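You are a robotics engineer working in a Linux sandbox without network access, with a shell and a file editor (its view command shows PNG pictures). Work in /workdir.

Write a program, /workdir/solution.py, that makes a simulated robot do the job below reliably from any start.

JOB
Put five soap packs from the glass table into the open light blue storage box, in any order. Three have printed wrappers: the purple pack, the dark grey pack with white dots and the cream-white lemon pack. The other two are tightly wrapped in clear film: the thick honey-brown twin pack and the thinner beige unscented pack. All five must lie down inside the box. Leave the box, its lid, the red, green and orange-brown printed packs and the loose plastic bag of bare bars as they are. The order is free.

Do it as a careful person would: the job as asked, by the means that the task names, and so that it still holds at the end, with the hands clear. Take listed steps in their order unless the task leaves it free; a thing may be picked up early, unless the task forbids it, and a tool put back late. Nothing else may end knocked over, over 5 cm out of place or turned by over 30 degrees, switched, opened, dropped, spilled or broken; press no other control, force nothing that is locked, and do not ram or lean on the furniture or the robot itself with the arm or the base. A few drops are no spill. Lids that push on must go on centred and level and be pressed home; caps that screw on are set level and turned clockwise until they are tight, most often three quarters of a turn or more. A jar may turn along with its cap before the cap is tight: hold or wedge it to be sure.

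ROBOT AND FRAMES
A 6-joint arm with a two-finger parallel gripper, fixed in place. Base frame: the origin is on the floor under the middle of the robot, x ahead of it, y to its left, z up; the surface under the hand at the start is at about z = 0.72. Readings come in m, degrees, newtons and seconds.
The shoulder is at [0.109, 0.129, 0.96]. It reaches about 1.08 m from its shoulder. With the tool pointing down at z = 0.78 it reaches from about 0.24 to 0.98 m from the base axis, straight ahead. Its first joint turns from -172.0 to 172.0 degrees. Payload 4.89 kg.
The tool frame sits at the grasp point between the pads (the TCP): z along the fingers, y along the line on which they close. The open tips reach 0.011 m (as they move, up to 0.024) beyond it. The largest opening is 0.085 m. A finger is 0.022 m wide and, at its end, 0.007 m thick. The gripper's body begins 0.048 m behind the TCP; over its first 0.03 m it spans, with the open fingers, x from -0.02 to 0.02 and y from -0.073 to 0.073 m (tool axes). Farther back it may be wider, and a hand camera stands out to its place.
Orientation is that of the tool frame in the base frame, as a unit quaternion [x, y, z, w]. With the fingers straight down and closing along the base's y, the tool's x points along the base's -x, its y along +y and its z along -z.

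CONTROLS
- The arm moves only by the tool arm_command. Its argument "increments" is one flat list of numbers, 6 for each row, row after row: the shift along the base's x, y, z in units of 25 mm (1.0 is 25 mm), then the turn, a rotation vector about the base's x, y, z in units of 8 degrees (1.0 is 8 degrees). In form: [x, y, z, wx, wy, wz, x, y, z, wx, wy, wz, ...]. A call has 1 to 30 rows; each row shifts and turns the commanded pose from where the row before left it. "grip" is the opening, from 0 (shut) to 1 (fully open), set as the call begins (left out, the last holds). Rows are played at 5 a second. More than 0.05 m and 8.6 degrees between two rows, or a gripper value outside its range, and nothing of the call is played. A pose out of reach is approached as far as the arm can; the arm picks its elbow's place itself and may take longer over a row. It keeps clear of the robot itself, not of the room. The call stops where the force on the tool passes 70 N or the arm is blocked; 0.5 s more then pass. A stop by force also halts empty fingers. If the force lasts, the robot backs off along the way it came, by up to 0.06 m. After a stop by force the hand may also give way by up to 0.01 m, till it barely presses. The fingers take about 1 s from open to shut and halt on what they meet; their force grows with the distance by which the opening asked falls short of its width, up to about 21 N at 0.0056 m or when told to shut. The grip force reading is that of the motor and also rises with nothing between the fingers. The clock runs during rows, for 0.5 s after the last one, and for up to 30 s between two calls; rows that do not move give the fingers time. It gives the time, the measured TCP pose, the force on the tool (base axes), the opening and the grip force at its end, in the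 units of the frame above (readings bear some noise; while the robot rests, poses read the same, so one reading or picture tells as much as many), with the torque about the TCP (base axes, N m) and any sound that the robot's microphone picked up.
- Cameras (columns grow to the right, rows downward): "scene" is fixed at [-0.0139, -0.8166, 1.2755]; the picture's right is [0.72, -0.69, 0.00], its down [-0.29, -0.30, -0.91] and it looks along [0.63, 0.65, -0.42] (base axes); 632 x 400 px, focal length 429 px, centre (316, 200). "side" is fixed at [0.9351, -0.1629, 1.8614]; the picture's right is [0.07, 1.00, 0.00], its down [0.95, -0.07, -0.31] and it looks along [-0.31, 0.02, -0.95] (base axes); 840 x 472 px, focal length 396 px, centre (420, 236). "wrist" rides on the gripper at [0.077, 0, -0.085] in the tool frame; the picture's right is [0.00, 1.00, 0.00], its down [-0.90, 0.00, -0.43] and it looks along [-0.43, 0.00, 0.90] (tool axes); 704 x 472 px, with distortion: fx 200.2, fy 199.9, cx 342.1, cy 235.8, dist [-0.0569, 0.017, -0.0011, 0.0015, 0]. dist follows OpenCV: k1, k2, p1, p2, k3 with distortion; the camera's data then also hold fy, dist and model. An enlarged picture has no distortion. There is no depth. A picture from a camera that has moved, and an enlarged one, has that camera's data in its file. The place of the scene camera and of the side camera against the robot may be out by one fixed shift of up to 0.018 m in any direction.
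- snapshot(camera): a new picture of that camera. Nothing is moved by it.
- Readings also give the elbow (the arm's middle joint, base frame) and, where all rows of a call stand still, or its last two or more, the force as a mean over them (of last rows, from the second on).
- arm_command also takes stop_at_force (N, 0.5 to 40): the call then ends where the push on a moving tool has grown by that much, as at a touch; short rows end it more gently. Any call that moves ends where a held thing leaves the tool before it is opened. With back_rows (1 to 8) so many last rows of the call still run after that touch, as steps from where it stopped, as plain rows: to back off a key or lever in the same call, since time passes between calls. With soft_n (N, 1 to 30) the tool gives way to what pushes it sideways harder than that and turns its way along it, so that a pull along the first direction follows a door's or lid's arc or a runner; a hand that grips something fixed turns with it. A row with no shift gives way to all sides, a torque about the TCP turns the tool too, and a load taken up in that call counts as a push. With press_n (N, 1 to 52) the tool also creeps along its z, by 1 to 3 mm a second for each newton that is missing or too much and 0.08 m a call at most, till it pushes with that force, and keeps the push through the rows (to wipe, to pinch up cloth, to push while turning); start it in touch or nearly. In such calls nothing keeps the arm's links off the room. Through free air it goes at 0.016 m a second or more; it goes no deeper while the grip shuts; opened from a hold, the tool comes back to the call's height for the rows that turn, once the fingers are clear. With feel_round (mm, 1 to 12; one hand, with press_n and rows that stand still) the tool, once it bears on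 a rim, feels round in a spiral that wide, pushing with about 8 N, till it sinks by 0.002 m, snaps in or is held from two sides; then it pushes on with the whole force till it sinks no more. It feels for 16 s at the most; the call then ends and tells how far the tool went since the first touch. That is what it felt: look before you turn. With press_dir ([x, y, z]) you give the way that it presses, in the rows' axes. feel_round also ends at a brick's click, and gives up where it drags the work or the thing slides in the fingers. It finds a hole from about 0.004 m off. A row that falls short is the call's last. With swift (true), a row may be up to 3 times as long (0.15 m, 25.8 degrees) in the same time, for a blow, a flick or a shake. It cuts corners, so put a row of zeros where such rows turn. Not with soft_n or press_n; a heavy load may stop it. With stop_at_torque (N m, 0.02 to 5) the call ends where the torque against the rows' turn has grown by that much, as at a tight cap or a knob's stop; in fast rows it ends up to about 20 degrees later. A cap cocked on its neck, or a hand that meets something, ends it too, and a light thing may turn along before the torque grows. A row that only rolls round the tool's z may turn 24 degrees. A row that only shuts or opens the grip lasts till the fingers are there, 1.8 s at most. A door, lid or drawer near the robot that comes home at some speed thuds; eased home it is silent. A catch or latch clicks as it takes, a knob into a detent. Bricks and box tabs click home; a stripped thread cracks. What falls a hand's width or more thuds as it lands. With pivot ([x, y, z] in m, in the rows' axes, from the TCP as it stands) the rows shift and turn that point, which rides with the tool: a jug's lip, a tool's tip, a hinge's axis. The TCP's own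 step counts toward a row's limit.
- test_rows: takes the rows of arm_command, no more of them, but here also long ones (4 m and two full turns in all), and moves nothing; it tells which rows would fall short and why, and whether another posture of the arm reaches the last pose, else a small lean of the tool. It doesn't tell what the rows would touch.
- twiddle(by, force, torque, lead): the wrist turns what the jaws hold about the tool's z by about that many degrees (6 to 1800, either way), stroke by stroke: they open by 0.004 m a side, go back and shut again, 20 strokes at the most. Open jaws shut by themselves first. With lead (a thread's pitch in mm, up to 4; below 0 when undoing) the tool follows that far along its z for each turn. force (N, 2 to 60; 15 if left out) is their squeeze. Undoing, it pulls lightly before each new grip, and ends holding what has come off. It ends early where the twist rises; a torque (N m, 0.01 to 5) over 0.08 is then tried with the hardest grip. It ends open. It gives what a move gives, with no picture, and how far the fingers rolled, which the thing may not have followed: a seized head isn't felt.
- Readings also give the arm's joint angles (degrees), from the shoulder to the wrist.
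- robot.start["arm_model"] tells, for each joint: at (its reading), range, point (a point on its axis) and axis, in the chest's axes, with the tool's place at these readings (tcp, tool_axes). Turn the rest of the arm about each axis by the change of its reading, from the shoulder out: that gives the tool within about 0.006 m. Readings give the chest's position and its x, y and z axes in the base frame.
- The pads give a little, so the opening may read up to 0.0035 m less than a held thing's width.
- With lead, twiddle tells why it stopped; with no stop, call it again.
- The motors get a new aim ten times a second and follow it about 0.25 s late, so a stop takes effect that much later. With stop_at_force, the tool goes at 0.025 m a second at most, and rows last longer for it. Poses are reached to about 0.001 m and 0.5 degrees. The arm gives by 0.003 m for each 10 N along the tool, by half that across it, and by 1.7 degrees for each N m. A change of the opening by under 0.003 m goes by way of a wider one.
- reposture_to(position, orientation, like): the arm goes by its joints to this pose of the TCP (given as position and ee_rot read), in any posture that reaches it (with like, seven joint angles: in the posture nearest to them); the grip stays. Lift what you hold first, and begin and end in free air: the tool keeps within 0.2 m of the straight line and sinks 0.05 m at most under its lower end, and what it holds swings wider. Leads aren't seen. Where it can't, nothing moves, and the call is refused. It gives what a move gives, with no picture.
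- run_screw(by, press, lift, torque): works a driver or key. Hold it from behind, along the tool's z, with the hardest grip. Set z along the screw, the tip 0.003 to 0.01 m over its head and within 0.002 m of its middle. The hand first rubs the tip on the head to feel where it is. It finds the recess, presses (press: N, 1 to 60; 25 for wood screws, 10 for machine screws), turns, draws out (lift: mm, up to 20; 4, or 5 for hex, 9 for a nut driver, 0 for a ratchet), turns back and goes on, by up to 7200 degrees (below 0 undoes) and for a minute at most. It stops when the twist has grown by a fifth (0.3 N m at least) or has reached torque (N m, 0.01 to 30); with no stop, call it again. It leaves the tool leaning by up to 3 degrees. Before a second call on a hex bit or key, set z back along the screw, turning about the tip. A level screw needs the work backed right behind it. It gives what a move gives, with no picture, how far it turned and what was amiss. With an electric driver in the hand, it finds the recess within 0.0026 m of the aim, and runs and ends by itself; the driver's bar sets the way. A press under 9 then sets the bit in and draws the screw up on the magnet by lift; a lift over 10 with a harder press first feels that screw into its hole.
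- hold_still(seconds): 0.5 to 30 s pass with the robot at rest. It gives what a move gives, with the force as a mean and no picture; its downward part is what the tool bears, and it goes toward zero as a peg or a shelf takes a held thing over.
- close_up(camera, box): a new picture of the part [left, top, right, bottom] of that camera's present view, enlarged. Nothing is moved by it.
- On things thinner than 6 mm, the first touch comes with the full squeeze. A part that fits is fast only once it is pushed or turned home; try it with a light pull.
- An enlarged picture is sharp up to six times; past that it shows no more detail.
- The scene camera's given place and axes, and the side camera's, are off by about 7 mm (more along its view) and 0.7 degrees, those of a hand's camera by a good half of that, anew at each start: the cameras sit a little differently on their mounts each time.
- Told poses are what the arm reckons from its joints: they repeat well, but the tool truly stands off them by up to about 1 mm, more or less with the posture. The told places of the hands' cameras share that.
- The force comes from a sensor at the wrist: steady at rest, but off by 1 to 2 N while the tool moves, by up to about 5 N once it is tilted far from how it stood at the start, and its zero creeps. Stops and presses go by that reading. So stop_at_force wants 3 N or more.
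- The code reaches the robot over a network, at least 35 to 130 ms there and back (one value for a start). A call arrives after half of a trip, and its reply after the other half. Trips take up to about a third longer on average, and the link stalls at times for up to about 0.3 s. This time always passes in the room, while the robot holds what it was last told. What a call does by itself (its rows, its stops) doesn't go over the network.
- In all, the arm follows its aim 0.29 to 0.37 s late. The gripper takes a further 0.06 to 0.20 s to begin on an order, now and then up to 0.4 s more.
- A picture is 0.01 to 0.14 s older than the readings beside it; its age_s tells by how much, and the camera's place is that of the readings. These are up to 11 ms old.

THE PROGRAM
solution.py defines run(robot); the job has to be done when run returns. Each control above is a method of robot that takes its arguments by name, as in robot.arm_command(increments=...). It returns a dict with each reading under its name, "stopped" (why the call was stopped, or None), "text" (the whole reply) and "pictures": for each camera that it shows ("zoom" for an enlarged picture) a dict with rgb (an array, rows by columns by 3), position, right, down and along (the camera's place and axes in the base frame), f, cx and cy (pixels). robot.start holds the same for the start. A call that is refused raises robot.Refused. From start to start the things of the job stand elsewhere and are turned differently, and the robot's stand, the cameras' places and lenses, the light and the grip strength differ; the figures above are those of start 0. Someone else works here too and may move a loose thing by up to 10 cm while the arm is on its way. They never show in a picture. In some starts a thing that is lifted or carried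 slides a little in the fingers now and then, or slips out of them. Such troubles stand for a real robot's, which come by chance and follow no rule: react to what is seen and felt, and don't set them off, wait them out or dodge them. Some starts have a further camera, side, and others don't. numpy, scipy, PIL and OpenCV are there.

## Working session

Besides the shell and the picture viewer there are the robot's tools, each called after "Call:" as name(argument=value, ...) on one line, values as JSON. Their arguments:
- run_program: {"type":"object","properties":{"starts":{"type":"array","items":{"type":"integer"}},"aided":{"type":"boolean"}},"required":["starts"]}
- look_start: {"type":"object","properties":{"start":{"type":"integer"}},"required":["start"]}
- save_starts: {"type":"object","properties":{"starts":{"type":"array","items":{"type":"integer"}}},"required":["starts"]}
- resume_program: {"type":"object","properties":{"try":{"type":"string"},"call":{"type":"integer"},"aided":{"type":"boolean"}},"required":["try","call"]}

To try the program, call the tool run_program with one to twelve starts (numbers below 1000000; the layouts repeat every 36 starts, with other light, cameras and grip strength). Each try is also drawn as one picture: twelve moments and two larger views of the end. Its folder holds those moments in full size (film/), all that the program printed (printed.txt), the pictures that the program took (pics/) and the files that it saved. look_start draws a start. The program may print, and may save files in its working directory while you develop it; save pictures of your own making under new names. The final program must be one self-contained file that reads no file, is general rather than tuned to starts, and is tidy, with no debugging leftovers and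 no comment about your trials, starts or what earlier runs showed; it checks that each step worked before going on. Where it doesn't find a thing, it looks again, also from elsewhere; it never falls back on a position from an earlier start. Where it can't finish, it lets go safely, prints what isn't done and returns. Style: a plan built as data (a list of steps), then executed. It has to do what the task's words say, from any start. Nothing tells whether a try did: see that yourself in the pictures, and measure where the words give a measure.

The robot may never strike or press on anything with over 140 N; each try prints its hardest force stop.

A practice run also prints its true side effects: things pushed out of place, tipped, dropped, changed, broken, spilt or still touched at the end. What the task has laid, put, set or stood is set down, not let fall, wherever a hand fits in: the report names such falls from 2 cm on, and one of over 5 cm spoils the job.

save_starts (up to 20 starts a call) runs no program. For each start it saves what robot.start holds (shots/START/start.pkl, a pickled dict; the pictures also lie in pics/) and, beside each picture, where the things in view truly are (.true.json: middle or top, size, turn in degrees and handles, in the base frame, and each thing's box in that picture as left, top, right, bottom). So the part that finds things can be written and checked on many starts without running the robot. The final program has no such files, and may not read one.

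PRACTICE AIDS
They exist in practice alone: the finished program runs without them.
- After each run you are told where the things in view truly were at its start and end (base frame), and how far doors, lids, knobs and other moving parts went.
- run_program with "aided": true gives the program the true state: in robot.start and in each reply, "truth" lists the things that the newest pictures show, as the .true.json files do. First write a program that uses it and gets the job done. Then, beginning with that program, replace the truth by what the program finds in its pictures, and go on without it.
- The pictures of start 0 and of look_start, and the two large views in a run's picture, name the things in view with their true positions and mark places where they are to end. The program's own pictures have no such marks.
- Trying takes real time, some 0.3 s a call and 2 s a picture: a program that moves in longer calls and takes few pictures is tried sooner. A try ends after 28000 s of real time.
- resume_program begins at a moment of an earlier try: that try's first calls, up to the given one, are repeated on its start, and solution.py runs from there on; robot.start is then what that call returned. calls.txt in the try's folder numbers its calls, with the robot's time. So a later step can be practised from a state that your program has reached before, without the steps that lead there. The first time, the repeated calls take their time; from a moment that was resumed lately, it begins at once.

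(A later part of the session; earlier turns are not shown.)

Call:
run_program(starts=[90012,90013,90014,90015,90016,90017,90018,90019,90020,90021,90022,90023])

```text
start 90012: the program ran to its end; ended at 281 s after 140 calls; force stops 0; side effects: none; picture: runs/026_start90012/film.png
truly, at the start (base frame, m): twin soap pack middle [0.618, -0.414, 0.751], turned 5.0 degrees; storage box middle [0.903, -0.23, 0.795], turned -65.0 degrees; soap pack middle [0.757, 0.155, 0.735], turned -75.0 degrees; soap pack middle [0.439, -0.065, 0.736], turned -34.0 degrees; soap pack middle [0.343, -0.234, 0.737], turned -27.0 degrees; soap pack middle [0.476, -0.636, 0.735], turned -97.0 degrees; blue box left latch middle [0.837, -0.089, 0.831], turned to 168.0 degrees (shut 0.0, open 168.0); soap pack middle [0.729, -0.134, 0.742], turned -77.0 degrees; soap pack middle [0.648, -0.188, 0.737], turned -66.0 degrees
truly, at the end (base frame, m): twin soap pack middle [0.877, -0.175, 0.789], turned 25.0 degrees; storage box middle [0.903, -0.23, 0.795], turned -65.0 degrees; soap pack middle [0.902, -0.229, 0.738], turned -155.0 degrees; soap pack middle [0.916, -0.257, 0.806], turned -155.0 degrees; soap pack middle [0.915, -0.258, 0.773], turned 25.0 degrees; soap pack middle [0.878, -0.176, 0.834], turned -155.0 degrees; blue box left latch middle [0.837, -0.089, 0.831], turned to 168.0 degrees (shut 0.0, open 168.0); soap pack middle [0.729, -0.134, 0.742], turned -77.0 degrees; soap pack middle [0.648, -0.188, 0.737], turned -66.0 degrees; soap pack middle [0.745, -0.275, 0.737], turned -89.0 degrees; soap pack middle [0.676, -0.305, 0.735], turned -86.0 degrees; soap pack middle [0.871, -0.16, 0.74], turned 23.0 degrees
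truly, parts that move: blue box left latch turns from 0 (shut) to 168 (open) degrees: 168 at the start, 168 to 168 on the way, 168 at the end; blue box right latch turns from 0 (shut) to 168 (open) degrees: 168 at the start, 168 to 168 on the way, 168 at the end; lid carry handle turns from 0 (shut) to 90 (open) degrees: -0 at the start, -0 to -0 on the way, -0 at the end
All five packs lie in the box.

start 90013: the program ran to its end; ended at 296 s after 145 calls; force stops 0; side effects: none; picture: runs/026_start90013/film.png
truly, at the start (base frame, m): twin soap pack middle [0.52, -0.418, 0.751], turned -98.0 degrees; storage box middle [1.003, -0.23, 0.795], turned -65.0 degrees; soap pack middle [0.503, -0.012, 0.735], turned 157.0 degrees; soap pack middle [0.548, -0.219, 0.736], turned -6.0 degrees; soap pack middle [0.683, -0.268, 0.737], turned 91.0 degrees; soap pack middle [0.557, -0.563, 0.735], turned -41.0 degrees
truly, at the end (base frame, m): twin soap pack middle [0.977, -0.175, 0.789], turned -155.0 degrees; storage box middle [1.003, -0.23, 0.795], turned -65.0 degrees; soap pack middle [1.002, -0.23, 0.738], turned 25.0 degrees; soap pack middle [1.014, -0.254, 0.806], turned 25.0 degrees; soap pack middle [1.018, -0.255, 0.773], turned 25.0 degrees; soap pack middle [0.979, -0.175, 0.834], turned 25.0 degrees; soap pack middle [0.748, -0.188, 0.737], turned -66.0 degrees; blue box left latch middle [0.937, -0.089, 0.831], turned to 168.0 degrees (shut 0.0, open 168.0); soap pack middle [0.829, -0.134, 0.742], turned -77.0 degrees; soap pack middle [0.776, -0.305, 0.735], turned -86.0 degrees; soap pack middle [0.845, -0.275, 0.737], turned -89.0 degrees
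truly, parts that move: blue box left latch turns from 0 (shut) to 168 (open) degrees: 168 at the start, 168 to 168 on the way, 168 at the end; lid carry handle turns from 0 (shut) to 90 (open) degrees: -0 at the start, -0 to -0 on the way, -0 at the end
All five packs lie in the box.

start 90014: the program ran to its end; ended at 277 s after 139 calls; force stops 0; side effects: none; picture: runs/026_start90014/film.png
truly, at the start (base frame, m): twin soap pack middle [0.637, -0.351, 0.751], turned -124.0 degrees; storage box middle [0.953, -0.18, 0.795], turned -65.0 degrees; soap pack middle [0.647, 0.119, 0.735], turned 101.0 degrees; soap pack middle [0.504, -0.105, 0.736], turned 139.0 degrees; soap pack middle [0.633, -0.218, 0.737], turned 91.0 degrees; soap pack middle [0.583, -0.513, 0.735], turned -92.0 degrees
truly, at the end (base frame, m): twin soap pack middle [0.928, -0.125, 0.789], turned -155.0 degrees; storage box middle [0.953, -0.18, 0.795], turned -65.0 degrees; soap pack middle [0.954, -0.178, 0.738], turned 26.0 degrees; soap pack middle [0.967, -0.206, 0.806], turned 25.0 degrees; soap pack middle [0.966, -0.207, 0.773], turned 26.0 degrees; soap pack middle [0.929, -0.125, 0.834], turned -154.0 degrees; blue box left latch middle [0.887, -0.039, 0.831], turned to 168.0 degrees (shut 0.0, open 168.0); soap pack middle [0.698, -0.138, 0.737], turned -66.0 degrees; soap pack middle [0.779, -0.084, 0.742], turned -77.0 degrees; soap pack middle [0.726, -0.255, 0.735], turned -86.0 degrees; soap pack middle [0.795, -0.225, 0.737], turned -89.0 degrees; soap pack middle [0.921, -0.111, 0.74], turned 24.0 degrees
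truly, parts that move: blue box left latch turns from 0 (shut) to 168 (open) degrees: 168 at the start, 168 to 168 on the way, 168 at the end; blue box right latch turns from 0 (shut) to 168 (open) degrees: 168 at the start, 168 to 168 on the way, 168 at the end; lid carry handle turns from 0 (shut) to 90 (open) degrees: -0 at the start, -0 to -0 on the way, -0 at the end
All five packs lie in the box.

start 90015: the program ran to its end; ended at 296 s after 144 calls; force stops 0; side effects: none; picture: runs/026_start90015/film.png
truly, at the start (base frame, m): twin soap pack middle [0.574, -0.408, 0.751], turned 73.0 degrees; storage box middle [0.903, -0.18, 0.795], turned -65.0 degrees; soap pack middle [0.791, 0.132, 0.735], turned -118.0 degrees; soap pack middle [0.33, -0.095, 0.736], turned 175.0 degrees; soap pack middle [0.583, -0.217, 0.737], turned 91.0 degrees; soap pack middle [0.305, -0.496, 0.734], turned 100.0 degrees; blue box left latch middle [0.837, -0.039, 0.831], turned to 168.0 degrees (shut 0.0, open 168.0)
truly, at the end (base frame, m): twin soap pack middle [0.878, -0.124, 0.789], turned 25.0 degrees; storage box middle [0.903, -0.18, 0.795], turned -65.0 degrees; soap pack middle [0.903, -0.179, 0.738], turned -155.0 degrees; soap pack middle [0.918, -0.206, 0.806], turned 25.0 degrees; soap pack middle [0.915, -0.206, 0.773], turned 25.0 degrees; soap pack middle [0.875, -0.123, 0.834], turned 25.0 degrees; blue box left latch middle [0.837, -0.039, 0.831], turned to 168.0 degrees (shut 0.0, open 168.0); soap pack middle [0.729, -0.083, 0.742], turned -77.0 degrees; soap pack middle [0.648, -0.138, 0.737], turned -66.0 degrees; soap pack middle [0.745, -0.225, 0.737], turned -89.0 degrees; soap pack middle [0.676, -0.255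, 0.735], turned -86.0 degrees; soap pack middle [0.872, -0.112, 0.74], turned 24.0 degrees
truly, parts that move: blue box left latch turns from 0 (shut) to 168 (open) degrees: 168 at the start, 168 to 168 on the way, 168 at the end; blue box right latch turns from 0 (shut) to 168 (open) degrees: 168 at the start, 168 to 168 on the way, 168 at the end; lid carry handle turns from 0 (shut) to 90 (open) degrees: -0 at the start, -0 to -0 on the way, -0 at the end
All five packs lie in the box.

start 90016: the program ran to its end; ended at 291 s after 141 calls; force stops 0; side effects: none; picture: runs/026_start90016/film.png
truly, at the start (base frame, m): twin soap pack middle [0.587, -0.401, 0.751], turned -124.0 degrees; storage box middle [0.903, -0.23, 0.795], turned -65.0 degrees; soap pack middle [0.448, 0.028, 0.735], turned -96.0 degrees; soap pack middle [0.37, -0.145, 0.736], turned 118.0 degrees; soap pack middle [0.583, -0.268, 0.737], turned 91.0 degrees; soap pack middle [0.36, -0.679, 0.734], turned 14.0 degrees; soap pack middle [0.676, -0.305, 0.735], turned -86.0 degrees; soap pack middle [0.648, -0.188, 0.737], turned -66.0 degrees; soap pack middle [0.745, -0.275, 0.737], turned -89.0 degrees
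truly, at the end (base frame, m): twin soap pack middle [0.878, -0.175, 0.789], turned -155.0 degrees; storage box middle [0.903, -0.23, 0.795], turned -65.0 degrees; soap pack middle [0.903, -0.229, 0.738], turned -155.0 degrees; soap pack middle [0.916, -0.257, 0.806], turned 25.0 degrees; soap pack middle [0.915, -0.258, 0.773], turned 25.0 degrees; soap pack middle [0.877, -0.177, 0.834], turned 25.0 degrees; blue box left latch middle [0.837, -0.089, 0.831], turned to 168.0 degrees (shut 0.0, open 168.0); soap pack middle [0.729, -0.134, 0.742], turned -77.0 degrees; soap pack middle [0.648, -0.188, 0.737], turned -66.0 degrees; soap pack middle [0.745, -0.275, 0.737], turned -89.0 degrees; soap pack middle [0.676, -0.305, 0.735], turned -86.0 degrees; soap pack middle [0.871, -0.162, 0.74], turned 24.0 degrees
truly, parts that move: blue box left latch turns from 0 (shut) to 168 (open) degrees: 168 at the start, 168 to 168 on the way, 168 at the end; lid carry handle turns from 0 (shut) to 90 (open) degrees: -0 at the start, -0 to -0 on the way, -0 at the end; blue box right latch turns from 0 (shut) to 168 (open) degrees: 168 at the start, 168 to 168 on the way, 168 at the end
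All five packs lie in the box.

start 90017: the program ran to its end; ended at 298 s after 145 calls; force stops 0; side effects: none; picture: runs/026_start90017/film.png
truly, at the start (base frame, m): twin soap pack middle [0.687, -0.401, 0.751], turned -124.0 degrees; storage box middle [1.003, -0.23, 0.795], turned -65.0 degrees; soap pack middle [0.456, -0.013, 0.735], turned -16.0 degrees; soap pack middle [0.572, -0.3, 0.736], turned -89.0 degrees; soap pack middle [0.683, -0.268, 0.737], turned 91.0 degrees; soap pack middle [0.435, -0.571, 0.734], turned 129.0 degrees
truly, at the end (base frame, m): twin soap pack middle [0.977, -0.176, 0.789], turned -155.0 degrees; storage box middle [1.003, -0.23, 0.795], turned -65.0 degrees; soap pack middle [1.004, -0.23, 0.738], turned -155.0 degrees; soap pack middle [1.017, -0.257, 0.807], turned -155.0 degrees; soap pack middle [1.016, -0.256, 0.773], turned 25.0 degrees; soap pack middle [0.978, -0.177, 0.834], turned -155.0 degrees; soap pack middle [0.748, -0.188, 0.737], turned -66.0 degrees; blue box left latch middle [0.937, -0.089, 0.831], turned to 168.0 degrees (shut 0.0, open 168.0); soap pack middle [0.829, -0.134, 0.742], turned -77.0 degrees; soap pack middle [0.776, -0.305, 0.735], turned -86.0 degrees; soap pack middle [0.845, -0.275, 0.737], turned -89.0 degrees
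truly, parts that move: blue box left latch turns from 0 (shut) to 168 (open) degrees: 168 at the start, 168 to 168 on the way, 168 at the end; lid carry handle turns from 0 (shut) to 90 (open) degrees: -0 at the start, -0 to -0 on the way, -0 at the end
All five packs lie in the box.

start 90018: the program ran to its end; ended at 305 s after 144 calls; force stops 0; side effects: none; picture: runs/026_start90018/film.png
truly, at the start (base frame, m): twin soap pack middle [0.609, -0.443, 0.751], turned 61.0 degrees; storage box middle [0.953, -0.18, 0.795], turned -65.0 degrees; soap pack middle [0.63, 0.226, 0.735], turned 113.0 degrees; soap pack middle [0.364, -0.121, 0.736], turned -101.0 degrees; soap pack middle [0.633, -0.217, 0.737], turned 91.0 degrees; soap pack middle [0.444, -0.316, 0.734], turned -4.0 degrees; blue box left latch middle [0.887, -0.039, 0.831], turned to 168.0 degrees (shut 0.0, open 168.0); soap pack middle [0.698, -0.138, 0.737], turned -66.0 degrees; soap pack middle [0.779, -0.083, 0.742], turned -77.0 degrees; soap pack middle [0.726, -0.255, 0.735], turned -86.0 degrees; soap pack middle [0.795, -0.225, 0.737], turned -89.0 degrees
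truly, at the end (base frame, m): twin soap pack middle [0.927, -0.124, 0.789], turned 25.0 degrees; storage box middle [0.953, -0.18, 0.795], turned -65.0 degrees; soap pack middle [0.952, -0.179, 0.738], turned 25.0 degrees; soap pack middle [0.965, -0.206, 0.806], turned -155.0 degrees; soap pack middle [0.966, -0.207, 0.773], turned 25.0 degrees; soap pack middle [0.927, -0.127, 0.834], turned 25.0 degrees; blue box left latch middle [0.887, -0.039, 0.831], turned to 168.0 degrees (shut 0.0, open 168.0); soap pack middle [0.698, -0.138, 0.737], turned -66.0 degrees; soap pack middle [0.779, -0.083, 0.742], turned -77.0 degrees; soap pack middle [0.726, -0.255, 0.735], turned -86.0 degrees; soap pack middle [0.795, -0.225, 0.737], turned -89.0 degrees; soap pack middle [0.922, -0.112, 0.74], turned 24.0 degrees
truly, parts that move: blue box left latch turns from 0 (shut) to 168 (open) degrees: 168 at the start, 168 to 168 on the way, 168 at the end; blue box right latch turns from 0 (shut) to 168 (open) degrees: 168 at the start, 168 to 168 on the way, 168 at the end; lid carry handle turns from 0 (shut) to 90 (open) degrees: -0 at the start, -0 to -0 on the way, -0 at the end
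All five packs lie in the box.

start 90019: the program ran to its end; ended at 350 s after 159 calls; force stops 0; side effects: none; picture: runs/026_start90019/film.png
truly, at the start (base frame, m): twin soap pack middle [0.655, -0.396, 0.751], turned -36.0 degrees; storage box middle [0.953, -0.18, 0.795], turned -65.0 degrees; soap pack middle [0.678, 0.182, 0.735], turned -79.0 degrees; soap pack middle [0.504, -0.294, 0.736], turned 171.0 degrees; soap pack middle [0.479, -0.119, 0.737], turned 106.0 degrees; soap pack middle [0.376, -0.484, 0.734], turned 45.0 degrees
truly, at the end (base frame, m): twin soap pack middle [0.926, -0.126, 0.789], turned -155.0 degrees; storage box middle [0.953, -0.18, 0.795], turned -65.0 degrees; soap pack middle [0.952, -0.179, 0.738], turned -155.0 degrees; soap pack middle [0.967, -0.207, 0.806], turned 25.0 degrees; soap pack middle [0.963, -0.208, 0.773], turned 25.0 degrees; soap pack middle [0.927, -0.127, 0.834], turned 25.0 degrees; blue box left latch middle [0.887, -0.039, 0.831], turned to 168.0 degrees (shut 0.0, open 168.0); soap pack middle [0.698, -0.138, 0.737], turned -66.0 degrees; soap pack middle [0.779, -0.084, 0.742], turned -77.0 degrees; soap pack middle [0.726, -0.255, 0.735], turned -86.0 degrees; soap pack middle [0.795, -0.225, 0.737], turned -89.0 degrees; soap pack middle [0.92, -0.109, 0.74], turned 24.0 degrees
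truly, parts that move: blue box left latch turns from 0 (shut) to 168 (open) degrees: 168 at the start, 168 to 168 on the way, 168 at the end; lid carry handle turns from 0 (shut) to 90 (open) degrees: -0 at the start, -0 to -0 on the way, -0 at the end; blue box right latch turns from 0 (shut) to 168 (open) degrees: 168 at the start, 168 to 168 on the way, 168 at the end
Trouble: the grey pack is no longer where it was measured.
All five packs lie in the box.

start 90020: the program ran to its end; ended at 304 s after 153 calls; force stops 0; side effects: none; picture: runs/026_start90020/film.png
truly, at the start (base frame, m): twin soap pack middle [0.627, -0.433, 0.751], turned -161.0 degrees; storage box middle [0.903, -0.23, 0.795], turned -65.0 degrees; soap pack middle [0.373, 0.032, 0.735], turned -121.0 degrees; soap pack middle [0.326, -0.225, 0.736], turned 52.0 degrees; soap pack middle [0.583, -0.268, 0.737], turned 91.0 degrees; soap pack middle [0.314, -0.583, 0.734], turned 98.0 degrees; blue box left latch middle [0.837, -0.089, 0.831], turned to 168.0 degrees (shut 0.0, open 168.0)
truly, at the end (base frame, m): twin soap pack middle [0.878, -0.18, 0.789], turned -155.0 degrees; storage box middle [0.903, -0.23, 0.795], turned -65.0 degrees; soap pack middle [0.901, -0.231, 0.738], turned 25.0 degrees; soap pack middle [0.916, -0.259, 0.807], turned 25.0 degrees; soap pack middle [0.914, -0.258, 0.773], turned 25.0 degrees; soap pack middle [0.88, -0.178, 0.834], turned 25.0 degrees; blue box left latch middle [0.837, -0.089, 0.831], turned to 168.0 degrees (shut 0.0, open 168.0); soap pack middle [0.729, -0.134, 0.742], turned -77.0 degrees; soap pack middle [0.648, -0.188, 0.737], turned -66.0 degrees; soap pack middle [0.745, -0.275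, 0.737], turned -89.0 degrees; soap pack middle [0.676, -0.305, 0.735], turned -86.0 degrees; soap pack middle [0.873, -0.165, 0.74], turned 25.0 degrees
truly, parts that move: blue box left latch turns from 0 (shut) to 168 (open) degrees: 168 at the start, 168 to 168 on the way, 168 at the end; blue box right latch turns from 0 (shut) to 168 (open) degrees: 168 at the start, 168 to 168 on the way, 168 at the end; lid carry handle turns from 0 (shut) to 90 (open) degrees: -0 at the start, -0 to -0 on the way, -0 at the end
Trouble: the beige pack is no longer where it was measured.
All five packs lie in the box.

start 90021: the program ran to its end; ended at 275 s after 139 calls; force stops 0; side effects: none; picture: runs/026_start90021/film.png
truly, at the start (base frame, m): twin soap pack middle [0.487, -0.52, 0.751], turned 94.0 degrees; storage box middle [0.953, -0.18, 0.795], turned -65.0 degrees; soap pack middle [0.637, 0.115, 0.735], turned 71.0 degrees; soap pack middle [0.408, -0.149, 0.736], turned -104.0 degrees; soap pack middle [0.633, -0.218, 0.737], turned 91.0 degrees; soap pack middle [0.468, -0.361, 0.734], turned -18.0 degrees; soap pack middle [0.698, -0.138, 0.737], turned -66.0 degrees; blue box left latch middle [0.887, -0.039, 0.831], turned to 168.0 degrees (shut 0.0, open 168.0)
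truly, at the end (base frame, m): twin soap pack middle [0.925, -0.126, 0.789], turned 25.0 degrees; storage box middle [0.953, -0.18, 0.795], turned -65.0 degrees; soap pack middle [0.952, -0.179, 0.738], turned 25.0 degrees; soap pack middle [0.966, -0.207, 0.807], turned -155.0 degrees; soap pack middle [0.966, -0.207, 0.773], turned 25.0 degrees; soap pack middle [0.929, -0.127, 0.834], turned 25.0 degrees; blue box left latch middle [0.887, -0.039, 0.831], turned to 168.0 degrees (shut 0.0, open 168.0); soap pack middle [0.698, -0.138, 0.737], turned -66.0 degrees; soap pack middle [0.779, -0.084, 0.742], turned -77.0 degrees; soap pack middle [0.726, -0.255, 0.735], turned -86.0 degrees; soap pack middle [0.795, -0.225, 0.737], turned -89.0 degrees; soap pack middle [0.923, -0.115, 0.74], turned 25.0 degrees
truly, parts that move: blue box left latch turns from 0 (shut) to 168 (open) degrees: 168 at the start, 168 to 168 on the way, 168 at the end; lid carry handle turns from 0 (shut) to 90 (open) degrees: -0 at the start, -0 to -0 on the way, -0 at the end
All five packs lie in the box.

start 90022: the program ran to its end; ended at 316 s after 147 calls; force stops 0; side effects: none; picture: runs/026_start90022/film.png
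truly, at the start (base frame, m): twin soap pack middle [0.674, -0.568, 0.751], turned -104.0 degrees; storage box middle [1.003, -0.23, 0.795], turned -65.0 degrees; soap pack middle [0.767, 0.04, 0.735], turned 123.0 degrees; soap pack middle [0.535, -0.036, 0.736], turned 133.0 degrees; soap pack middle [0.492, -0.26, 0.737], turned 112.0 degrees; soap pack middle [0.561, -0.548, 0.734], turned -101.0 degrees
truly, at the end (base frame, m): twin soap pack middle [0.978, -0.179, 0.789], turned -155.0 degrees; storage box middle [1.003, -0.23, 0.795], turned -65.0 degrees; soap pack middle [1.004, -0.23, 0.738], turned 25.0 degrees; soap pack middle [1.017, -0.257, 0.806], turned 25.0 degrees; soap pack middle [1.017, -0.258, 0.773], turned 25.0 degrees; soap pack middle [0.978, -0.178, 0.834], turned -155.0 degrees; soap pack middle [0.748, -0.188, 0.737], turned -66.0 degrees; blue box left latch middle [0.937, -0.089, 0.831], turned to 168.0 degrees (shut 0.0, open 168.0); soap pack middle [0.829, -0.133, 0.742], turned -77.0 degrees; soap pack middle [0.776, -0.305, 0.735], turned -86.0 degrees; soap pack middle [0.845, -0.275, 0.737], turned -89.0 degrees
truly, parts that move: blue box left latch turns from 0 (shut) to 168 (open) degrees: 168 at the start, 168 to 168 on the way, 168 at the end; blue box right latch turns from 0 (shut) to 168 (open) degrees: 168 at the start, 168 to 168 on the way, 168 at the end; lid carry handle turns from 0 (shut) to 90 (open) degrees: -0 at the start, -0 to -0 on the way, -0 at the end
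All five packs lie in the box.

start 90023: the program ran to its end; ended at 336 s after 164 calls; force stops 0; side effects: none; picture: runs/026_start90023/film.png
truly, at the start (base frame, m): twin soap pack middle [0.523, -0.514, 0.751], turned 53.0 degrees; storage box middle [1.003, -0.28, 0.795], turned -65.0 degrees; soap pack middle [0.896, 0.095, 0.735], turned 108.0 degrees; soap pack middle [0.472, -0.313, 0.736], turned 20.0 degrees; soap pack middle [0.683, -0.317, 0.737], turned 91.0 degrees; soap pack middle [0.649, -0.603, 0.734], turned 74.0 degrees
truly, at the end (base frame, m): twin soap pack middle [0.978, -0.227, 0.789], turned 25.0 degrees; storage box middle [1.003, -0.28, 0.795], turned -65.0 degrees; soap pack middle [1.004, -0.284, 0.738], turned 26.0 degrees; soap pack middle [1.017, -0.308, 0.807], turned 25.0 degrees; soap pack middle [1.015, -0.308, 0.773], turned 25.0 degrees; soap pack middle [0.977, -0.228, 0.834], turned 25.0 degrees; soap pack middle [0.748, -0.238, 0.737], turned -66.0 degrees; blue box left latch middle [0.937, -0.139, 0.831], turned to 168.0 degrees (shut 0.0, open 168.0); soap pack middle [0.829, -0.183, 0.742], turned -77.0 degrees; soap pack middle [0.776, -0.355, 0.735], turned -86.0 degrees; soap pack middle [0.845, -0.325, 0.737], turned -89.0 degrees
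truly, parts that move: blue box left latch turns from 0 (shut) to 168 (open) degrees: 168 at the start, 168 to 168 on the way, 168 at the end; lid carry handle turns from 0 (shut) to 90 (open) degrees: -0 at the start, -0 to -0 on the way, -0 at the end; blue box right latch turns from 0 (shut) to 168 (open) degrees: 168 at the start, 168 to 168 on the way, 168 at the end
Trouble: the twin pack is no longer where it was measured.
All five packs lie in the box.
```

```bash
cd /workdir && md5sum solution.py && wc -l solution.py && ls runs | tail -30
```

```text
935a8cf625a2edc666b63802d863f64a  solution.py
1377 solution.py
024_start150
024_start70053
024_start70054
024_start70057
024_start70064
024_start70083
025_start90000
025_start90001
025_start90002
025_start90003
025_start90004
025_start90005
025_start90006
025_start90007
025_start90008
025_start90009
025_start90010
025_start90011
026_start90012
026_start90013
026_start90014
026_start90015
026_start90016
026_start90017
026_start90018
026_start90019
026_start90020
026_start90021
026_start90022
026_start90023
```

View /workdir/runs/026_start90023/film.png

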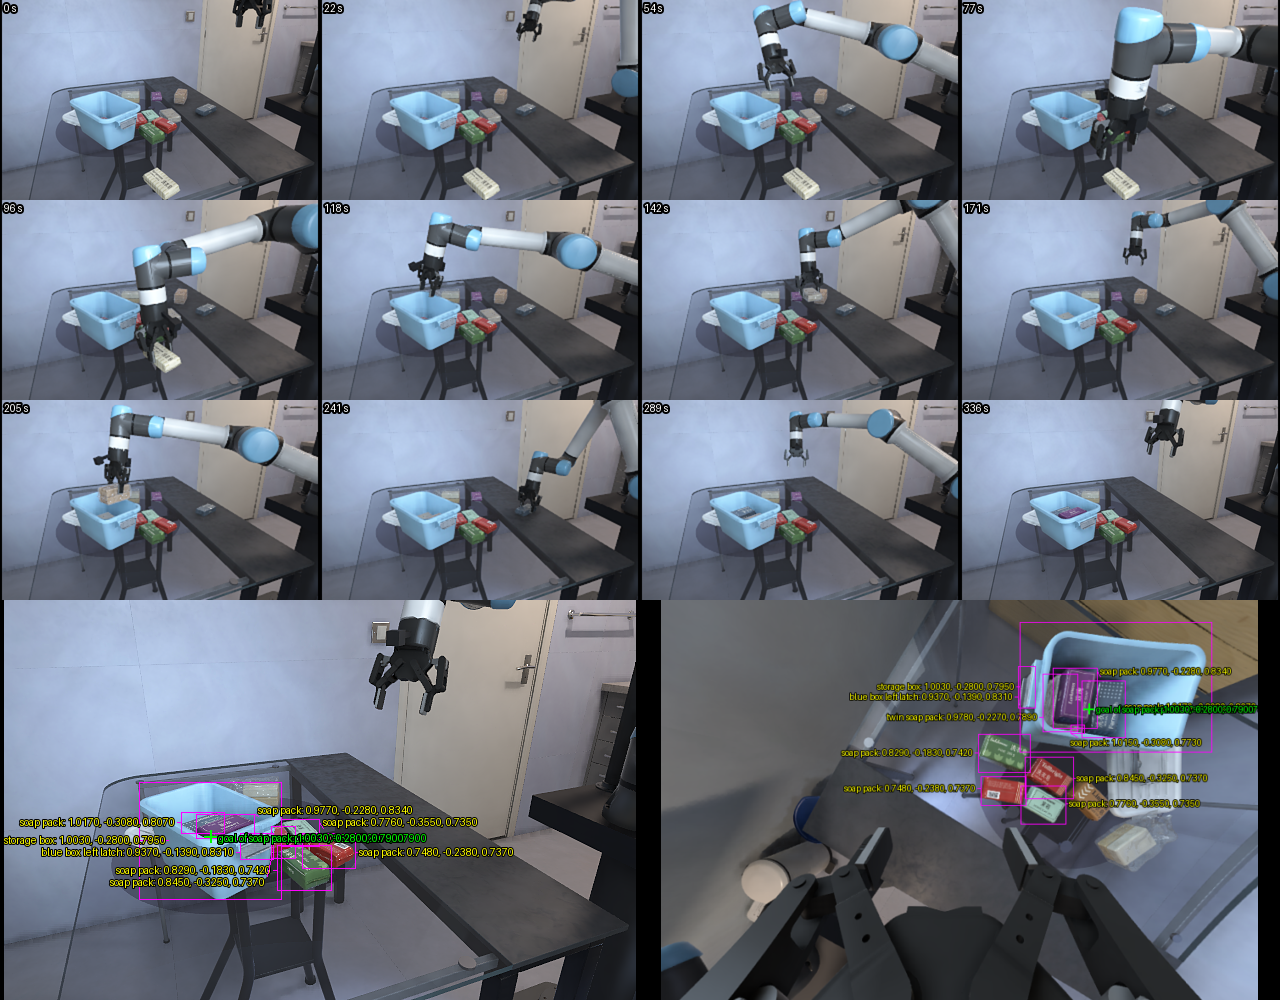

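Call:
run_program(starts=[90024,90025,90026,90027,90028,90029,90030,90031,90032,90033,90034,90035])

```text
start 90024: the program ran to its end; ended at 367 s after 190 calls; force stops 0; side effects: none; picture: runs/027_start90024/film.png
truly, at the start (base frame, m): twin soap pack middle [0.59, -0.565, 0.751], turned -90.0 degrees; storage box middle [0.953, -0.23, 0.795], turned -65.0 degrees; soap pack middle [0.431, -0.114, 0.735], turned 38.0 degrees; soap pack middle [0.49, -0.382, 0.736], turned -169.0 degrees; soap pack middle [0.633, -0.267, 0.737], turned 91.0 degrees; soap pack middle [0.453, -0.65, 0.734], turned -69.0 degrees
truly, at the end (base frame, m): twin soap pack middle [0.925, -0.176, 0.789], turned -155.0 degrees; storage box middle [0.953, -0.23, 0.795], turned -65.0 degrees; soap pack middle [0.952, -0.23, 0.738], turned 25.0 degrees; soap pack middle [0.965, -0.257, 0.806], turned -155.0 degrees; soap pack middle [0.964, -0.258, 0.773], turned 25.0 degrees; soap pack middle [0.926, -0.177, 0.834], turned -155.0 degrees; blue box left latch middle [0.887, -0.089, 0.831], turned to 168.0 degrees (shut 0.0, open 168.0); soap pack middle [0.698, -0.188, 0.737], turned -66.0 degrees; soap pack middle [0.779, -0.133, 0.742], turned -77.0 degrees; soap pack middle [0.726, -0.305, 0.735], turned -86.0 degrees; soap pack middle [0.795, -0.275, 0.737], turned -89.0 degrees; soap pack middle [0.922, -0.163, 0.74], turned 24.0 degrees
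truly, parts that move: blue box right latch turns from 0 (shut) to 168 (open) degrees: 168 at the start, 168 to 168 on the way, 168 at the end; blue box left latch turns from 0 (shut) to 168 (open) degrees: 168 at the start, 168 to 168 on the way, 168 at the end; lid carry handle turns from 0 (shut) to 90 (open) degrees: -0 at the start, -0 to -0 on the way, -0 at the end
Trouble: the twin pack slipped out of the fingers.
Trouble: the grey pack slipped out of the fingers.
Trouble: the grey pack slipped out of the fingers.
All five packs lie in the box.

start 90025: the program ran to its end; ended at 281 s after 145 calls; force stops 0; side effects: none; picture: runs/027_start90025/film.png
truly, at the start (base frame, m): twin soap pack middle [0.605, -0.67, 0.751], turned 151.0 degrees; storage box middle [0.953, -0.28, 0.795], turned -65.0 degrees; soap pack middle [0.699, 0.105, 0.735], turned 152.0 degrees; soap pack middle [0.46, -0.074, 0.736], turned -152.0 degrees; soap pack middle [0.633, -0.317, 0.737], turned 91.0 degrees; soap pack middle [0.382, -0.356, 0.734], turned 0.0 degrees
truly, at the end (base frame, m): twin soap pack middle [0.925, -0.224, 0.789], turned -155.0 degrees; storage box middle [0.953, -0.28, 0.795], turned -65.0 degrees; soap pack middle [0.952, -0.28, 0.738], turned 25.0 degrees; soap pack middle [0.967, -0.306, 0.806], turned -155.0 degrees; soap pack middle [0.966, -0.306, 0.773], turned 25.0 degrees; soap pack middle [0.927, -0.226, 0.834], turned 25.0 degrees; blue box left latch middle [0.887, -0.139, 0.831], turned to 168.0 degrees (shut 0.0, open 168.0); soap pack middle [0.698, -0.238, 0.737], turned -66.0 degrees; soap pack middle [0.779, -0.183, 0.742], turned -77.0 degrees; soap pack middle [0.726, -0.355, 0.735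], turned -86.0 degrees; soap pack middle [0.795, -0.325, 0.737], turned -89.0 degrees; soap pack middle [0.922, -0.212, 0.74], turned 24.0 degrees
truly, parts that move: blue box left latch turns from 0 (shut) to 168 (open) degrees: 168 at the start, 168 to 168 on the way, 168 at the end; lid carry handle turns from 0 (shut) to 90 (open) degrees: -0 at the start, -0 to -0 on the way, -0 at the end
All five packs lie in the box.

start 90026: the program ran to its end; ended at 292 s after 147 calls; force stops 0; side effects: none; picture: runs/027_start90026/film.png
truly, at the start (base frame, m): twin soap pack middle [0.641, -0.495, 0.751], turned -74.0 degrees; storage box middle [0.953, -0.28, 0.795], turned -65.0 degrees; soap pack middle [0.734, 0.095, 0.735], turned -164.0 degrees; soap pack middle [0.454, -0.206, 0.736], turned 85.0 degrees; soap pack middle [0.633, -0.317, 0.737], turned 91.0 degrees; soap pack middle [0.449, -0.576, 0.734], turned -136.0 degrees
truly, at the end (base frame, m): twin soap pack middle [0.925, -0.225, 0.789], turned -154.0 degrees; storage box middle [0.953, -0.28, 0.795], turned -65.0 degrees; soap pack middle [0.953, -0.278, 0.738], turned -155.0 degrees; soap pack middle [0.964, -0.307, 0.806], turned 24.0 degrees; soap pack middle [0.966, -0.306, 0.773], turned 24.0 degrees; soap pack middle [0.927, -0.227, 0.834], turned -155.0 degrees; blue box left latch middle [0.887, -0.139, 0.831], turned to 168.0 degrees (shut 0.0, open 168.0); soap pack middle [0.698, -0.238, 0.737], turned -66.0 degrees; soap pack middle [0.779, -0.183, 0.742], turned -77.0 degrees; soap pack middle [0.726, -0.355, 0.735], turned -86.0 degrees; soap pack middle [0.795, -0.325, 0.737], turned -89.0 degrees; soap pack middle [0.921, -0.211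, 0.74], turned 24.0 degrees
truly, parts that move: blue box left latch turns from 0 (shut) to 168 (open) degrees: 168 at the start, 168 to 168 on the way, 168 at the end; lid carry handle turns from 0 (shut) to 90 (open) degrees: -0 at the start, -0 to -0 on the way, -0 at the end; blue box right latch turns from 0 (shut) to 168 (open) degrees: 168 at the start, 168 to 168 on the way, 168 at the end
All five packs lie in the box.

start 90027: the program ran to its end; ended at 309 s after 151 calls; force stops 0; side effects: none; picture: runs/027_start90027/film.png
truly, at the start (base frame, m): twin soap pack middle [0.612, -0.458, 0.751], turned 0.0 degrees; storage box middle [0.903, -0.23, 0.795], turned -65.0 degrees; soap pack middle [0.706, 0.165, 0.735], turned 111.0 degrees; soap pack middle [0.337, -0.331, 0.736], turned 58.0 degrees; soap pack middle [0.583, -0.267, 0.737], turned 91.0 degrees; soap pack middle [0.312, -0.586, 0.734], turned 116.0 degrees; blue box left latch middle [0.837, -0.089, 0.831], turned to 168.0 degrees (shut 0.0, open 168.0); soap pack middle [0.729, -0.133, 0.742], turned -77.0 degrees
truly, at the end (base frame, m): twin soap pack middle [0.877, -0.175, 0.789], turned 25.0 degrees; storage box middle [0.903, -0.23, 0.795], turned -65.0 degrees; soap pack middle [0.902, -0.229, 0.738], turned 25.0 degrees; soap pack middle [0.916, -0.257, 0.806], turned 25.0 degrees; soap pack middle [0.915, -0.257, 0.773], turned 25.0 degrees; soap pack middle [0.879, -0.177, 0.834], turned -155.0 degrees; blue box left latch middle [0.837, -0.089, 0.831], turned to 168.0 degrees (shut 0.0, open 168.0); soap pack middle [0.729, -0.133, 0.742], turned -77.0 degrees; soap pack middle [0.648, -0.188, 0.737], turned -66.0 degrees;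 soap pack middle [0.745, -0.275, 0.737], turned -89.0 degrees; soap pack middle [0.676, -0.305, 0.735], turned -86.0 degrees; soap pack middle [0.872, -0.162, 0.74], turned 24.0 degrees
truly, parts that move: blue box left latch turns from 0 (shut) to 168 (open) degrees: 168 at the start, 168 to 168 on the way, 168 at the end; blue box right latch turns from 0 (shut) to 168 (open) degrees: 168 at the start, 168 to 168 on the way, 168 at the end; lid carry handle turns from 0 (shut) to 90 (open) degrees: -0 at the start, -0 to -0 on the way, -0 at the end
Trouble: the twin pack is no longer where it was measured.
All five packs lie in the box.

start 90028: the program ran to its end; ended at 363 s after 182 calls; force stops 0; side effects: none; picture: runs/027_start90028/film.png
truly, at the start (base frame, m): twin soap pack middle [0.674, -0.447, 0.751], turned 90.0 degrees; storage box middle [1.003, -0.23, 0.795], turned -65.0 degrees; soap pack middle [0.826, 0.079, 0.735], turned 138.0 degrees; soap pack middle [0.518, -0.108, 0.736], turned 71.0 degrees; soap pack middle [0.561, -0.262, 0.737], turned -176.0 degrees; soap pack middle [0.425, -0.501, 0.734], turned -161.0 degrees
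truly, at the end (base frame, m): twin soap pack middle [0.978, -0.179, 0.789], turned 25.0 degrees; storage box middle [1.003, -0.23, 0.795], turned -65.0 degrees; soap pack middle [1.004, -0.232, 0.738], turned 26.0 degrees; soap pack middle [1.017, -0.257, 0.806], turned 25.0 degrees; soap pack middle [1.016, -0.257, 0.773], turned -154.0 degrees; soap pack middle [0.979, -0.177, 0.834], turned -154.0 degrees; soap pack middle [0.748, -0.188, 0.737], turned -66.0 degrees; blue box left latch middle [0.937, -0.089, 0.831], turned to 168.0 degrees (shut 0.0, open 168.0); soap pack middle [0.829, -0.133, 0.742], turned -77.0 degrees; soap pack middle [0.776, -0.305, 0.735], turned -86.0 degrees; soap pack middle [0.845, -0.275, 0.737], turned -89.0 degrees
truly, parts that move: blue box left latch turns from 0 (shut) to 168 (open) degrees: 168 at the start, 168 to 168 on the way, 168 at the end; blue box right latch turns from 0 (shut) to 168 (open) degrees: 168 at the start, 168 to 168 on the way, 168 at the end; lid carry handle turns from 0 (shut) to 90 (open) degrees: -0 at the start, -0 to -0 on the way, -0 at the end
Trouble: the fingers met something on their way to the lemon pack.
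Trouble: the purple pack slipped out of the fingers.
All five packs lie in the box.

start 90029: the program ran to its end; ended at 284 s after 145 calls; force stops 0; side effects: none; picture: runs/027_start90029/film.png
truly, at the start (base frame, m): twin soap pack middle [0.724, -0.433, 0.751], turned 174.0 degrees; storage box middle [1.003, -0.23, 0.795], turned -65.0 degrees; soap pack middle [0.784, 0.161, 0.735], turned -83.0 degrees; soap pack middle [0.489, -0.11, 0.736], turned -129.0 degrees; soap pack middle [0.683, -0.268, 0.737], turned 91.0 degrees; soap pack middle [0.649, -0.62, 0.735], turned -158.0 degrees
truly, at the end (base frame, m): twin soap pack middle [0.979, -0.179, 0.789], turned -156.0 degrees; storage box middle [1.003, -0.23, 0.795], turned -65.0 degrees; soap pack middle [1.004, -0.231, 0.738], turned -155.0 degrees; soap pack middle [1.015, -0.257, 0.806], turned -155.0 degrees; soap pack middle [1.017, -0.258, 0.773], turned 25.0 degrees; soap pack middle [0.979, -0.177, 0.834], turned -155.0 degrees; soap pack middle [0.748, -0.188, 0.737], turned -66.0 degrees; blue box left latch middle [0.937, -0.089, 0.831], turned to 168.0 degrees (shut 0.0, open 168.0); soap pack middle [0.829, -0.134, 0.742], turned -77.0 degrees; soap pack middle [0.776, -0.305, 0.735], turned -86.0 degrees; soap pack middle [0.845, -0.275, 0.737], turned -89.0 degrees
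truly, parts that move: blue box left latch turns from 0 (shut) to 168 (open) degrees: 168 at the start, 168 to 168 on the way, 168 at the end; lid carry handle turns from 0 (shut) to 90 (open) degrees: -0 at the start, -0 to -0 on the way, -0 at the end
All five packs lie in the box.

start 90030: the program ran to its end; ended at 366 s after 189 calls; force stops 0; side effects: none; picture: runs/027_start90030/film.png
truly, at the start (base frame, m): twin soap pack middle [0.622, -0.451, 0.751], turned -47.0 degrees; storage box middle [0.953, -0.23, 0.795], turned -65.0 degrees; soap pack middle [0.503, 0.053, 0.735], turned 108.0 degrees; soap pack middle [0.488, -0.313, 0.736], turned 82.0 degrees; soap pack middle [0.633, -0.268, 0.737], turned 91.0 degrees; soap pack middle [0.468, -0.561, 0.734], turned 159.0 degrees
truly, at the end (base frame, m): twin soap pack middle [0.925, -0.175, 0.789], turned -155.0 degrees; storage box middle [0.953, -0.23, 0.795], turned -65.0 degrees; soap pack middle [0.951, -0.23, 0.738], turned 25.0 degrees; soap pack middle [0.966, -0.256, 0.806], turned 25.0 degrees; soap pack middle [0.965, -0.257, 0.773], turned 25.0 degrees; soap pack middle [0.928, -0.177, 0.834], turned -155.0 degrees; blue box left latch middle [0.887, -0.089, 0.831], turned to 168.0 degrees (shut 0.0, open 168.0); soap pack middle [0.698, -0.188, 0.737], turned -66.0 degrees; soap pack middle [0.779, -0.134, 0.742], turned -77.0 degrees; soap pack middle [0.726, -0.305, 0.735], turned -86.0 degrees; soap pack middle [0.795, -0.275, 0.737], turned -89.0 degrees; soap pack middle [0.921, -0.162, 0.74], turned 24.0 degrees
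truly, parts that move: blue box right latch turns from 0 (shut) to 168 (open) degrees: 168 at the start, 168 to 168 on the way, 168 at the end; blue box left latch turns from 0 (shut) to 168 (open) degrees: 168 at the start, 168 to 168 on the way, 168 at the end; lid carry handle turns from 0 (shut) to 90 (open) degrees: -0 at the start, -0 to -0 on the way, -0 at the end
Trouble: the lemon pack slipped out of the fingers.
Trouble: the lemon pack is no longer where it was measured.
Trouble: the lemon pack slipped out of the fingers.
All five packs lie in the box.

start 90031: the program ran to its end; ended at 328 s after 178 calls; force stops 0; side effects: none; picture: runs/027_start90031/film.png
truly, at the start (base frame, m): twin soap pack middle [0.602, -0.303, 0.751], turned -170.0 degrees; storage box middle [0.953, -0.18, 0.795], turned -65.0 degrees; soap pack middle [0.694, 0.141, 0.735], turned -148.0 degrees; soap pack middle [0.383, -0.352, 0.736], turned -153.0 degrees; soap pack middle [0.608, 0.01, 0.737], turned 155.0 degrees; soap pack middle [0.62, -0.502, 0.734], turned -102.0 degrees; soap pack middle [0.698, -0.138, 0.737], turned -66.0 degrees; soap pack middle [0.779, -0.084, 0.742], turned -77.0 degrees; blue box left latch middle [0.887, -0.039, 0.831], turned to 168.0 degrees (shut 0.0, open 168.0)
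truly, at the end (base frame, m): twin soap pack middle [0.929, -0.126, 0.789], turned -155.0 degrees; storage box middle [0.953, -0.18, 0.795], turned -65.0 degrees; soap pack middle [0.953, -0.18, 0.738], turned -155.0 degrees; soap pack middle [0.965, -0.208, 0.806], turned -155.0 degrees; soap pack middle [0.966, -0.207, 0.773], turned 25.0 degrees; soap pack middle [0.929, -0.128, 0.834], turned -155.0 degrees; blue box left latch middle [0.887, -0.039, 0.831], turned to 168.0 degrees (shut 0.0, open 168.0); soap pack middle [0.698, -0.138, 0.737], turned -66.0 degrees; soap pack middle [0.779, -0.084, 0.742], turned -77.0 degrees; soap pack middle [0.726, -0.255, 0.735], turned -86.0 degrees; soap pack middle [0.795, -0.225, 0.737], turned -89.0 degrees; soap pack middle [0.922, -0.112, 0.74], turned 24.0 degrees
truly, parts that move: blue box left latch turns from 0 (shut) to 168 (open) degrees: 168 at the start, 168 to 168 on the way, 168 at the end; lid carry handle turns from 0 (shut) to 90 (open) degrees: -0 at the start, -0 to -0 on the way, -0 at the end
Trouble: the lemon pack is no longer where it was measured.
Trouble: the lemon pack slipped out of the fingers.
Trouble: the beige pack slipped out of the fingers.
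All five packs lie in the box.

start 90032: the program ran to its end; ended at 329 s after 161 calls; force stops 0; side effects: none; picture: runs/027_start90032/film.png
truly, at the start (base frame, m): twin soap pack middle [0.676, -0.454, 0.751], turned 103.0 degrees; storage box middle [1.003, -0.23, 0.795], turned -65.0 degrees; soap pack middle [0.755, 0.118, 0.735], turned -98.0 degrees; soap pack middle [0.432, -0.322, 0.736], turned -14.0 degrees; soap pack middle [0.646, -0.274, 0.737], turned -89.0 degrees; soap pack middle [0.534, -0.622, 0.734], turned 160.0 degrees
truly, at the end (base frame, m): twin soap pack middle [0.977, -0.178, 0.789], turned 25.0 degrees; storage box middle [1.003, -0.23, 0.795], turned -65.0 degrees; soap pack middle [1.002, -0.23, 0.738], turned -154.0 degrees; soap pack middle [1.013, -0.256, 0.806], turned 26.0 degrees; soap pack middle [1.016, -0.256, 0.773], turned -154.0 degrees; soap pack middle [0.977, -0.176, 0.834], turned -155.0 degrees; soap pack middle [0.748, -0.188, 0.737], turned -66.0 degrees; blue box left latch middle [0.937, -0.089, 0.831], turned to 168.0 degrees (shut 0.0, open 168.0); soap pack middle [0.829, -0.133, 0.742], turned -77.0 degrees; soap pack middle [0.776, -0.305, 0.735], turned -86.0 degrees; soap pack middle [0.845, -0.275, 0.737], turned -89.0 degrees
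truly, parts that move: blue box left latch turns from 0 (shut) to 168 (open) degrees: 168 at the start, 168 to 168 on the way, 168 at the end; lid carry handle turns from 0 (shut) to 90 (open) degrees: -0 at the start, -0 to -0 on the way, -0 at the end; blue box right latch turns from 0 (shut) to 168 (open) degrees: 168 at the start, 168 to 168 on the way, 168 at the end
Trouble: the twin pack is no longer where it was measured.
All five packs lie in the box.

start 90033: the program ran to its end; ended at 292 s after 155 calls; force stops 0; side effects: none; picture: runs/027_start90033/film.png
truly, at the start (base frame, m): twin soap pack middle [0.637, -0.401, 0.751], turned -124.0 degrees; storage box middle [0.953, -0.23, 0.795], turned -65.0 degrees; soap pack middle [0.815, 0.083, 0.735], turned -143.0 degrees; soap pack middle [0.455, -0.195, 0.736], turned -122.0 degrees; soap pack middle [0.633, -0.268, 0.737], turned 91.0 degrees; soap pack middle [0.533, -0.412, 0.735], turned 90.0 degrees
truly, at the end (base frame, m): twin soap pack middle [0.927, -0.174, 0.789], turned -155.0 degrees; storage box middle [0.953, -0.23, 0.795], turned -65.0 degrees; soap pack middle [0.953, -0.229, 0.738], turned -155.0 degrees; soap pack middle [0.966, -0.256, 0.806], turned -155.0 degrees; soap pack middle [0.965, -0.257, 0.773], turned 25.0 degrees; soap pack middle [0.928, -0.176, 0.834], turned 25.0 degrees; blue box left latch middle [0.887, -0.089, 0.831], turned to 168.0 degrees (shut 0.0, open 168.0); soap pack middle [0.698, -0.188, 0.737], turned -66.0 degrees; soap pack middle [0.779, -0.134, 0.742], turned -77.0 degrees; soap pack middle [0.726, -0.305, 0.735], turned -86.0 degrees; soap pack middle [0.795, -0.275, 0.737], turned -89.0 degrees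; soap pack middle [0.92, -0.159, 0.74], turned 24.0 degrees
truly, parts that move: blue box left latch turns from 0 (shut) to 168 (open) degrees: 168 at the start, 168 to 168 on the way, 168 at the end; blue box right latch turns from 0 (shut) to 168 (open) degrees: 168 at the start, 168 to 168 on the way, 168 at the end; lid carry handle turns from 0 (shut) to 90 (open) degrees: -0 at the start, -0 to -0 on the way, -0 at the end
Trouble: the lemon pack slipped out of the fingers.
All five packs lie in the box.

start 90034: the program ran to its end; ended at 339 s after 176 calls; force stops 0; side effects: none; picture: runs/027_start90034/film.png
truly, at the start (base frame, m): twin soap pack middle [0.658, -0.435, 0.751], turned 22.0 degrees; storage box middle [0.953, -0.23, 0.795], turned -65.0 degrees; soap pack middle [0.498, 0.034, 0.735], turned 16.0 degrees; soap pack middle [0.43, -0.122, 0.736], turned 120.0 degrees; soap pack middle [0.451, -0.374, 0.737], turned -49.0 degrees; soap pack middle [0.51, -0.692, 0.735], turned 3.0 degrees
truly, at the end (base frame, m): twin soap pack middle [0.927, -0.174, 0.789], turned 25.0 degrees; storage box middle [0.953, -0.23, 0.795], turned -65.0 degrees; soap pack middle [0.952, -0.229, 0.738], turned 25.0 degrees; soap pack middle [0.966, -0.256, 0.806], turned 25.0 degrees; soap pack middle [0.966, -0.256, 0.773], turned 25.0 degrees; soap pack middle [0.928, -0.176, 0.834], turned 25.0 degrees; blue box left latch middle [0.887, -0.089, 0.831], turned to 168.0 degrees (shut 0.0, open 168.0); soap pack middle [0.698, -0.188, 0.737], turned -66.0 degrees; soap pack middle [0.779, -0.133, 0.742], turned -77.0 degrees; soap pack middle [0.726, -0.305, 0.735], turned -86.0 degrees; soap pack middle [0.795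, -0.275, 0.737], turned -89.0 degrees; soap pack middle [0.921, -0.159, 0.74], turned 23.0 degrees
truly, parts that move: blue box left latch turns from 0 (shut) to 168 (open) degrees: 168 at the start, 168 to 168 on the way, 168 at the end; blue box right latch turns from 0 (shut) to 168 (open) degrees: 168 at the start, 168 to 168 on the way, 168 at the end; lid carry handle turns from 0 (shut) to 90 (open) degrees: -0 at the start, -0 to -0 on the way, -0 at the end
Trouble: the lemon pack slipped out of the fingers.
Trouble: the beige pack is no longer where it was measured.
All five packs lie in the box.

start 90035: the program ran to its end; ended at 303 s after 157 calls; force stops 0; side effects: none; picture: runs/027_start90035/film.png
truly, at the start (base frame, m): twin soap pack middle [0.532, -0.401, 0.751], turned 37.0 degrees; storage box middle [1.003, -0.18, 0.795], turned -65.0 degrees; soap pack middle [0.78, 0.159, 0.735], turned -19.0 degrees; soap pack middle [0.564, 0.008, 0.736], turned -101.0 degrees; soap pack middle [0.683, -0.217, 0.737], turned 91.0 degrees; soap pack middle [0.671, -0.608, 0.734], turned -18.0 degrees
truly, at the end (base frame, m): twin soap pack middle [0.978, -0.13, 0.789], turned 26.0 degrees; storage box middle [1.003, -0.18, 0.795], turned -65.0 degrees; soap pack middle [1.003, -0.18, 0.738], turned -155.0 degrees; soap pack middle [1.017, -0.208, 0.807], turned -155.0 degrees; soap pack middle [1.017, -0.206, 0.773], turned 25.0 degrees; soap pack middle [0.978, -0.128, 0.834], turned 25.0 degrees; soap pack middle [0.748, -0.138, 0.737], turned -66.0 degrees; blue box left latch middle [0.937, -0.039, 0.831], turned to 168.0 degrees (shut 0.0, open 168.0); soap pack middle [0.829, -0.083, 0.742],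 turned -77.0 degrees; soap pack middle [0.776, -0.255, 0.735], turned -86.0 degrees; soap pack middle [0.845, -0.225, 0.737], turned -89.0 degrees
truly, parts that move: blue box left latch turns from 0 (shut) to 168 (open) degrees: 168 at the start, 168 to 168 on the way, 168 at the end; blue box right latch turns from 0 (shut) to 168 (open) degrees: 168 at the start, 168 to 168 on the way, 168 at the end; lid carry handle turns from 0 (shut) to 90 (open) degrees: -0 at the start, -0 to -0 on the way, -0 at the end
Trouble: the beige pack is no longer where it was measured.
All five packs lie in the box.
```

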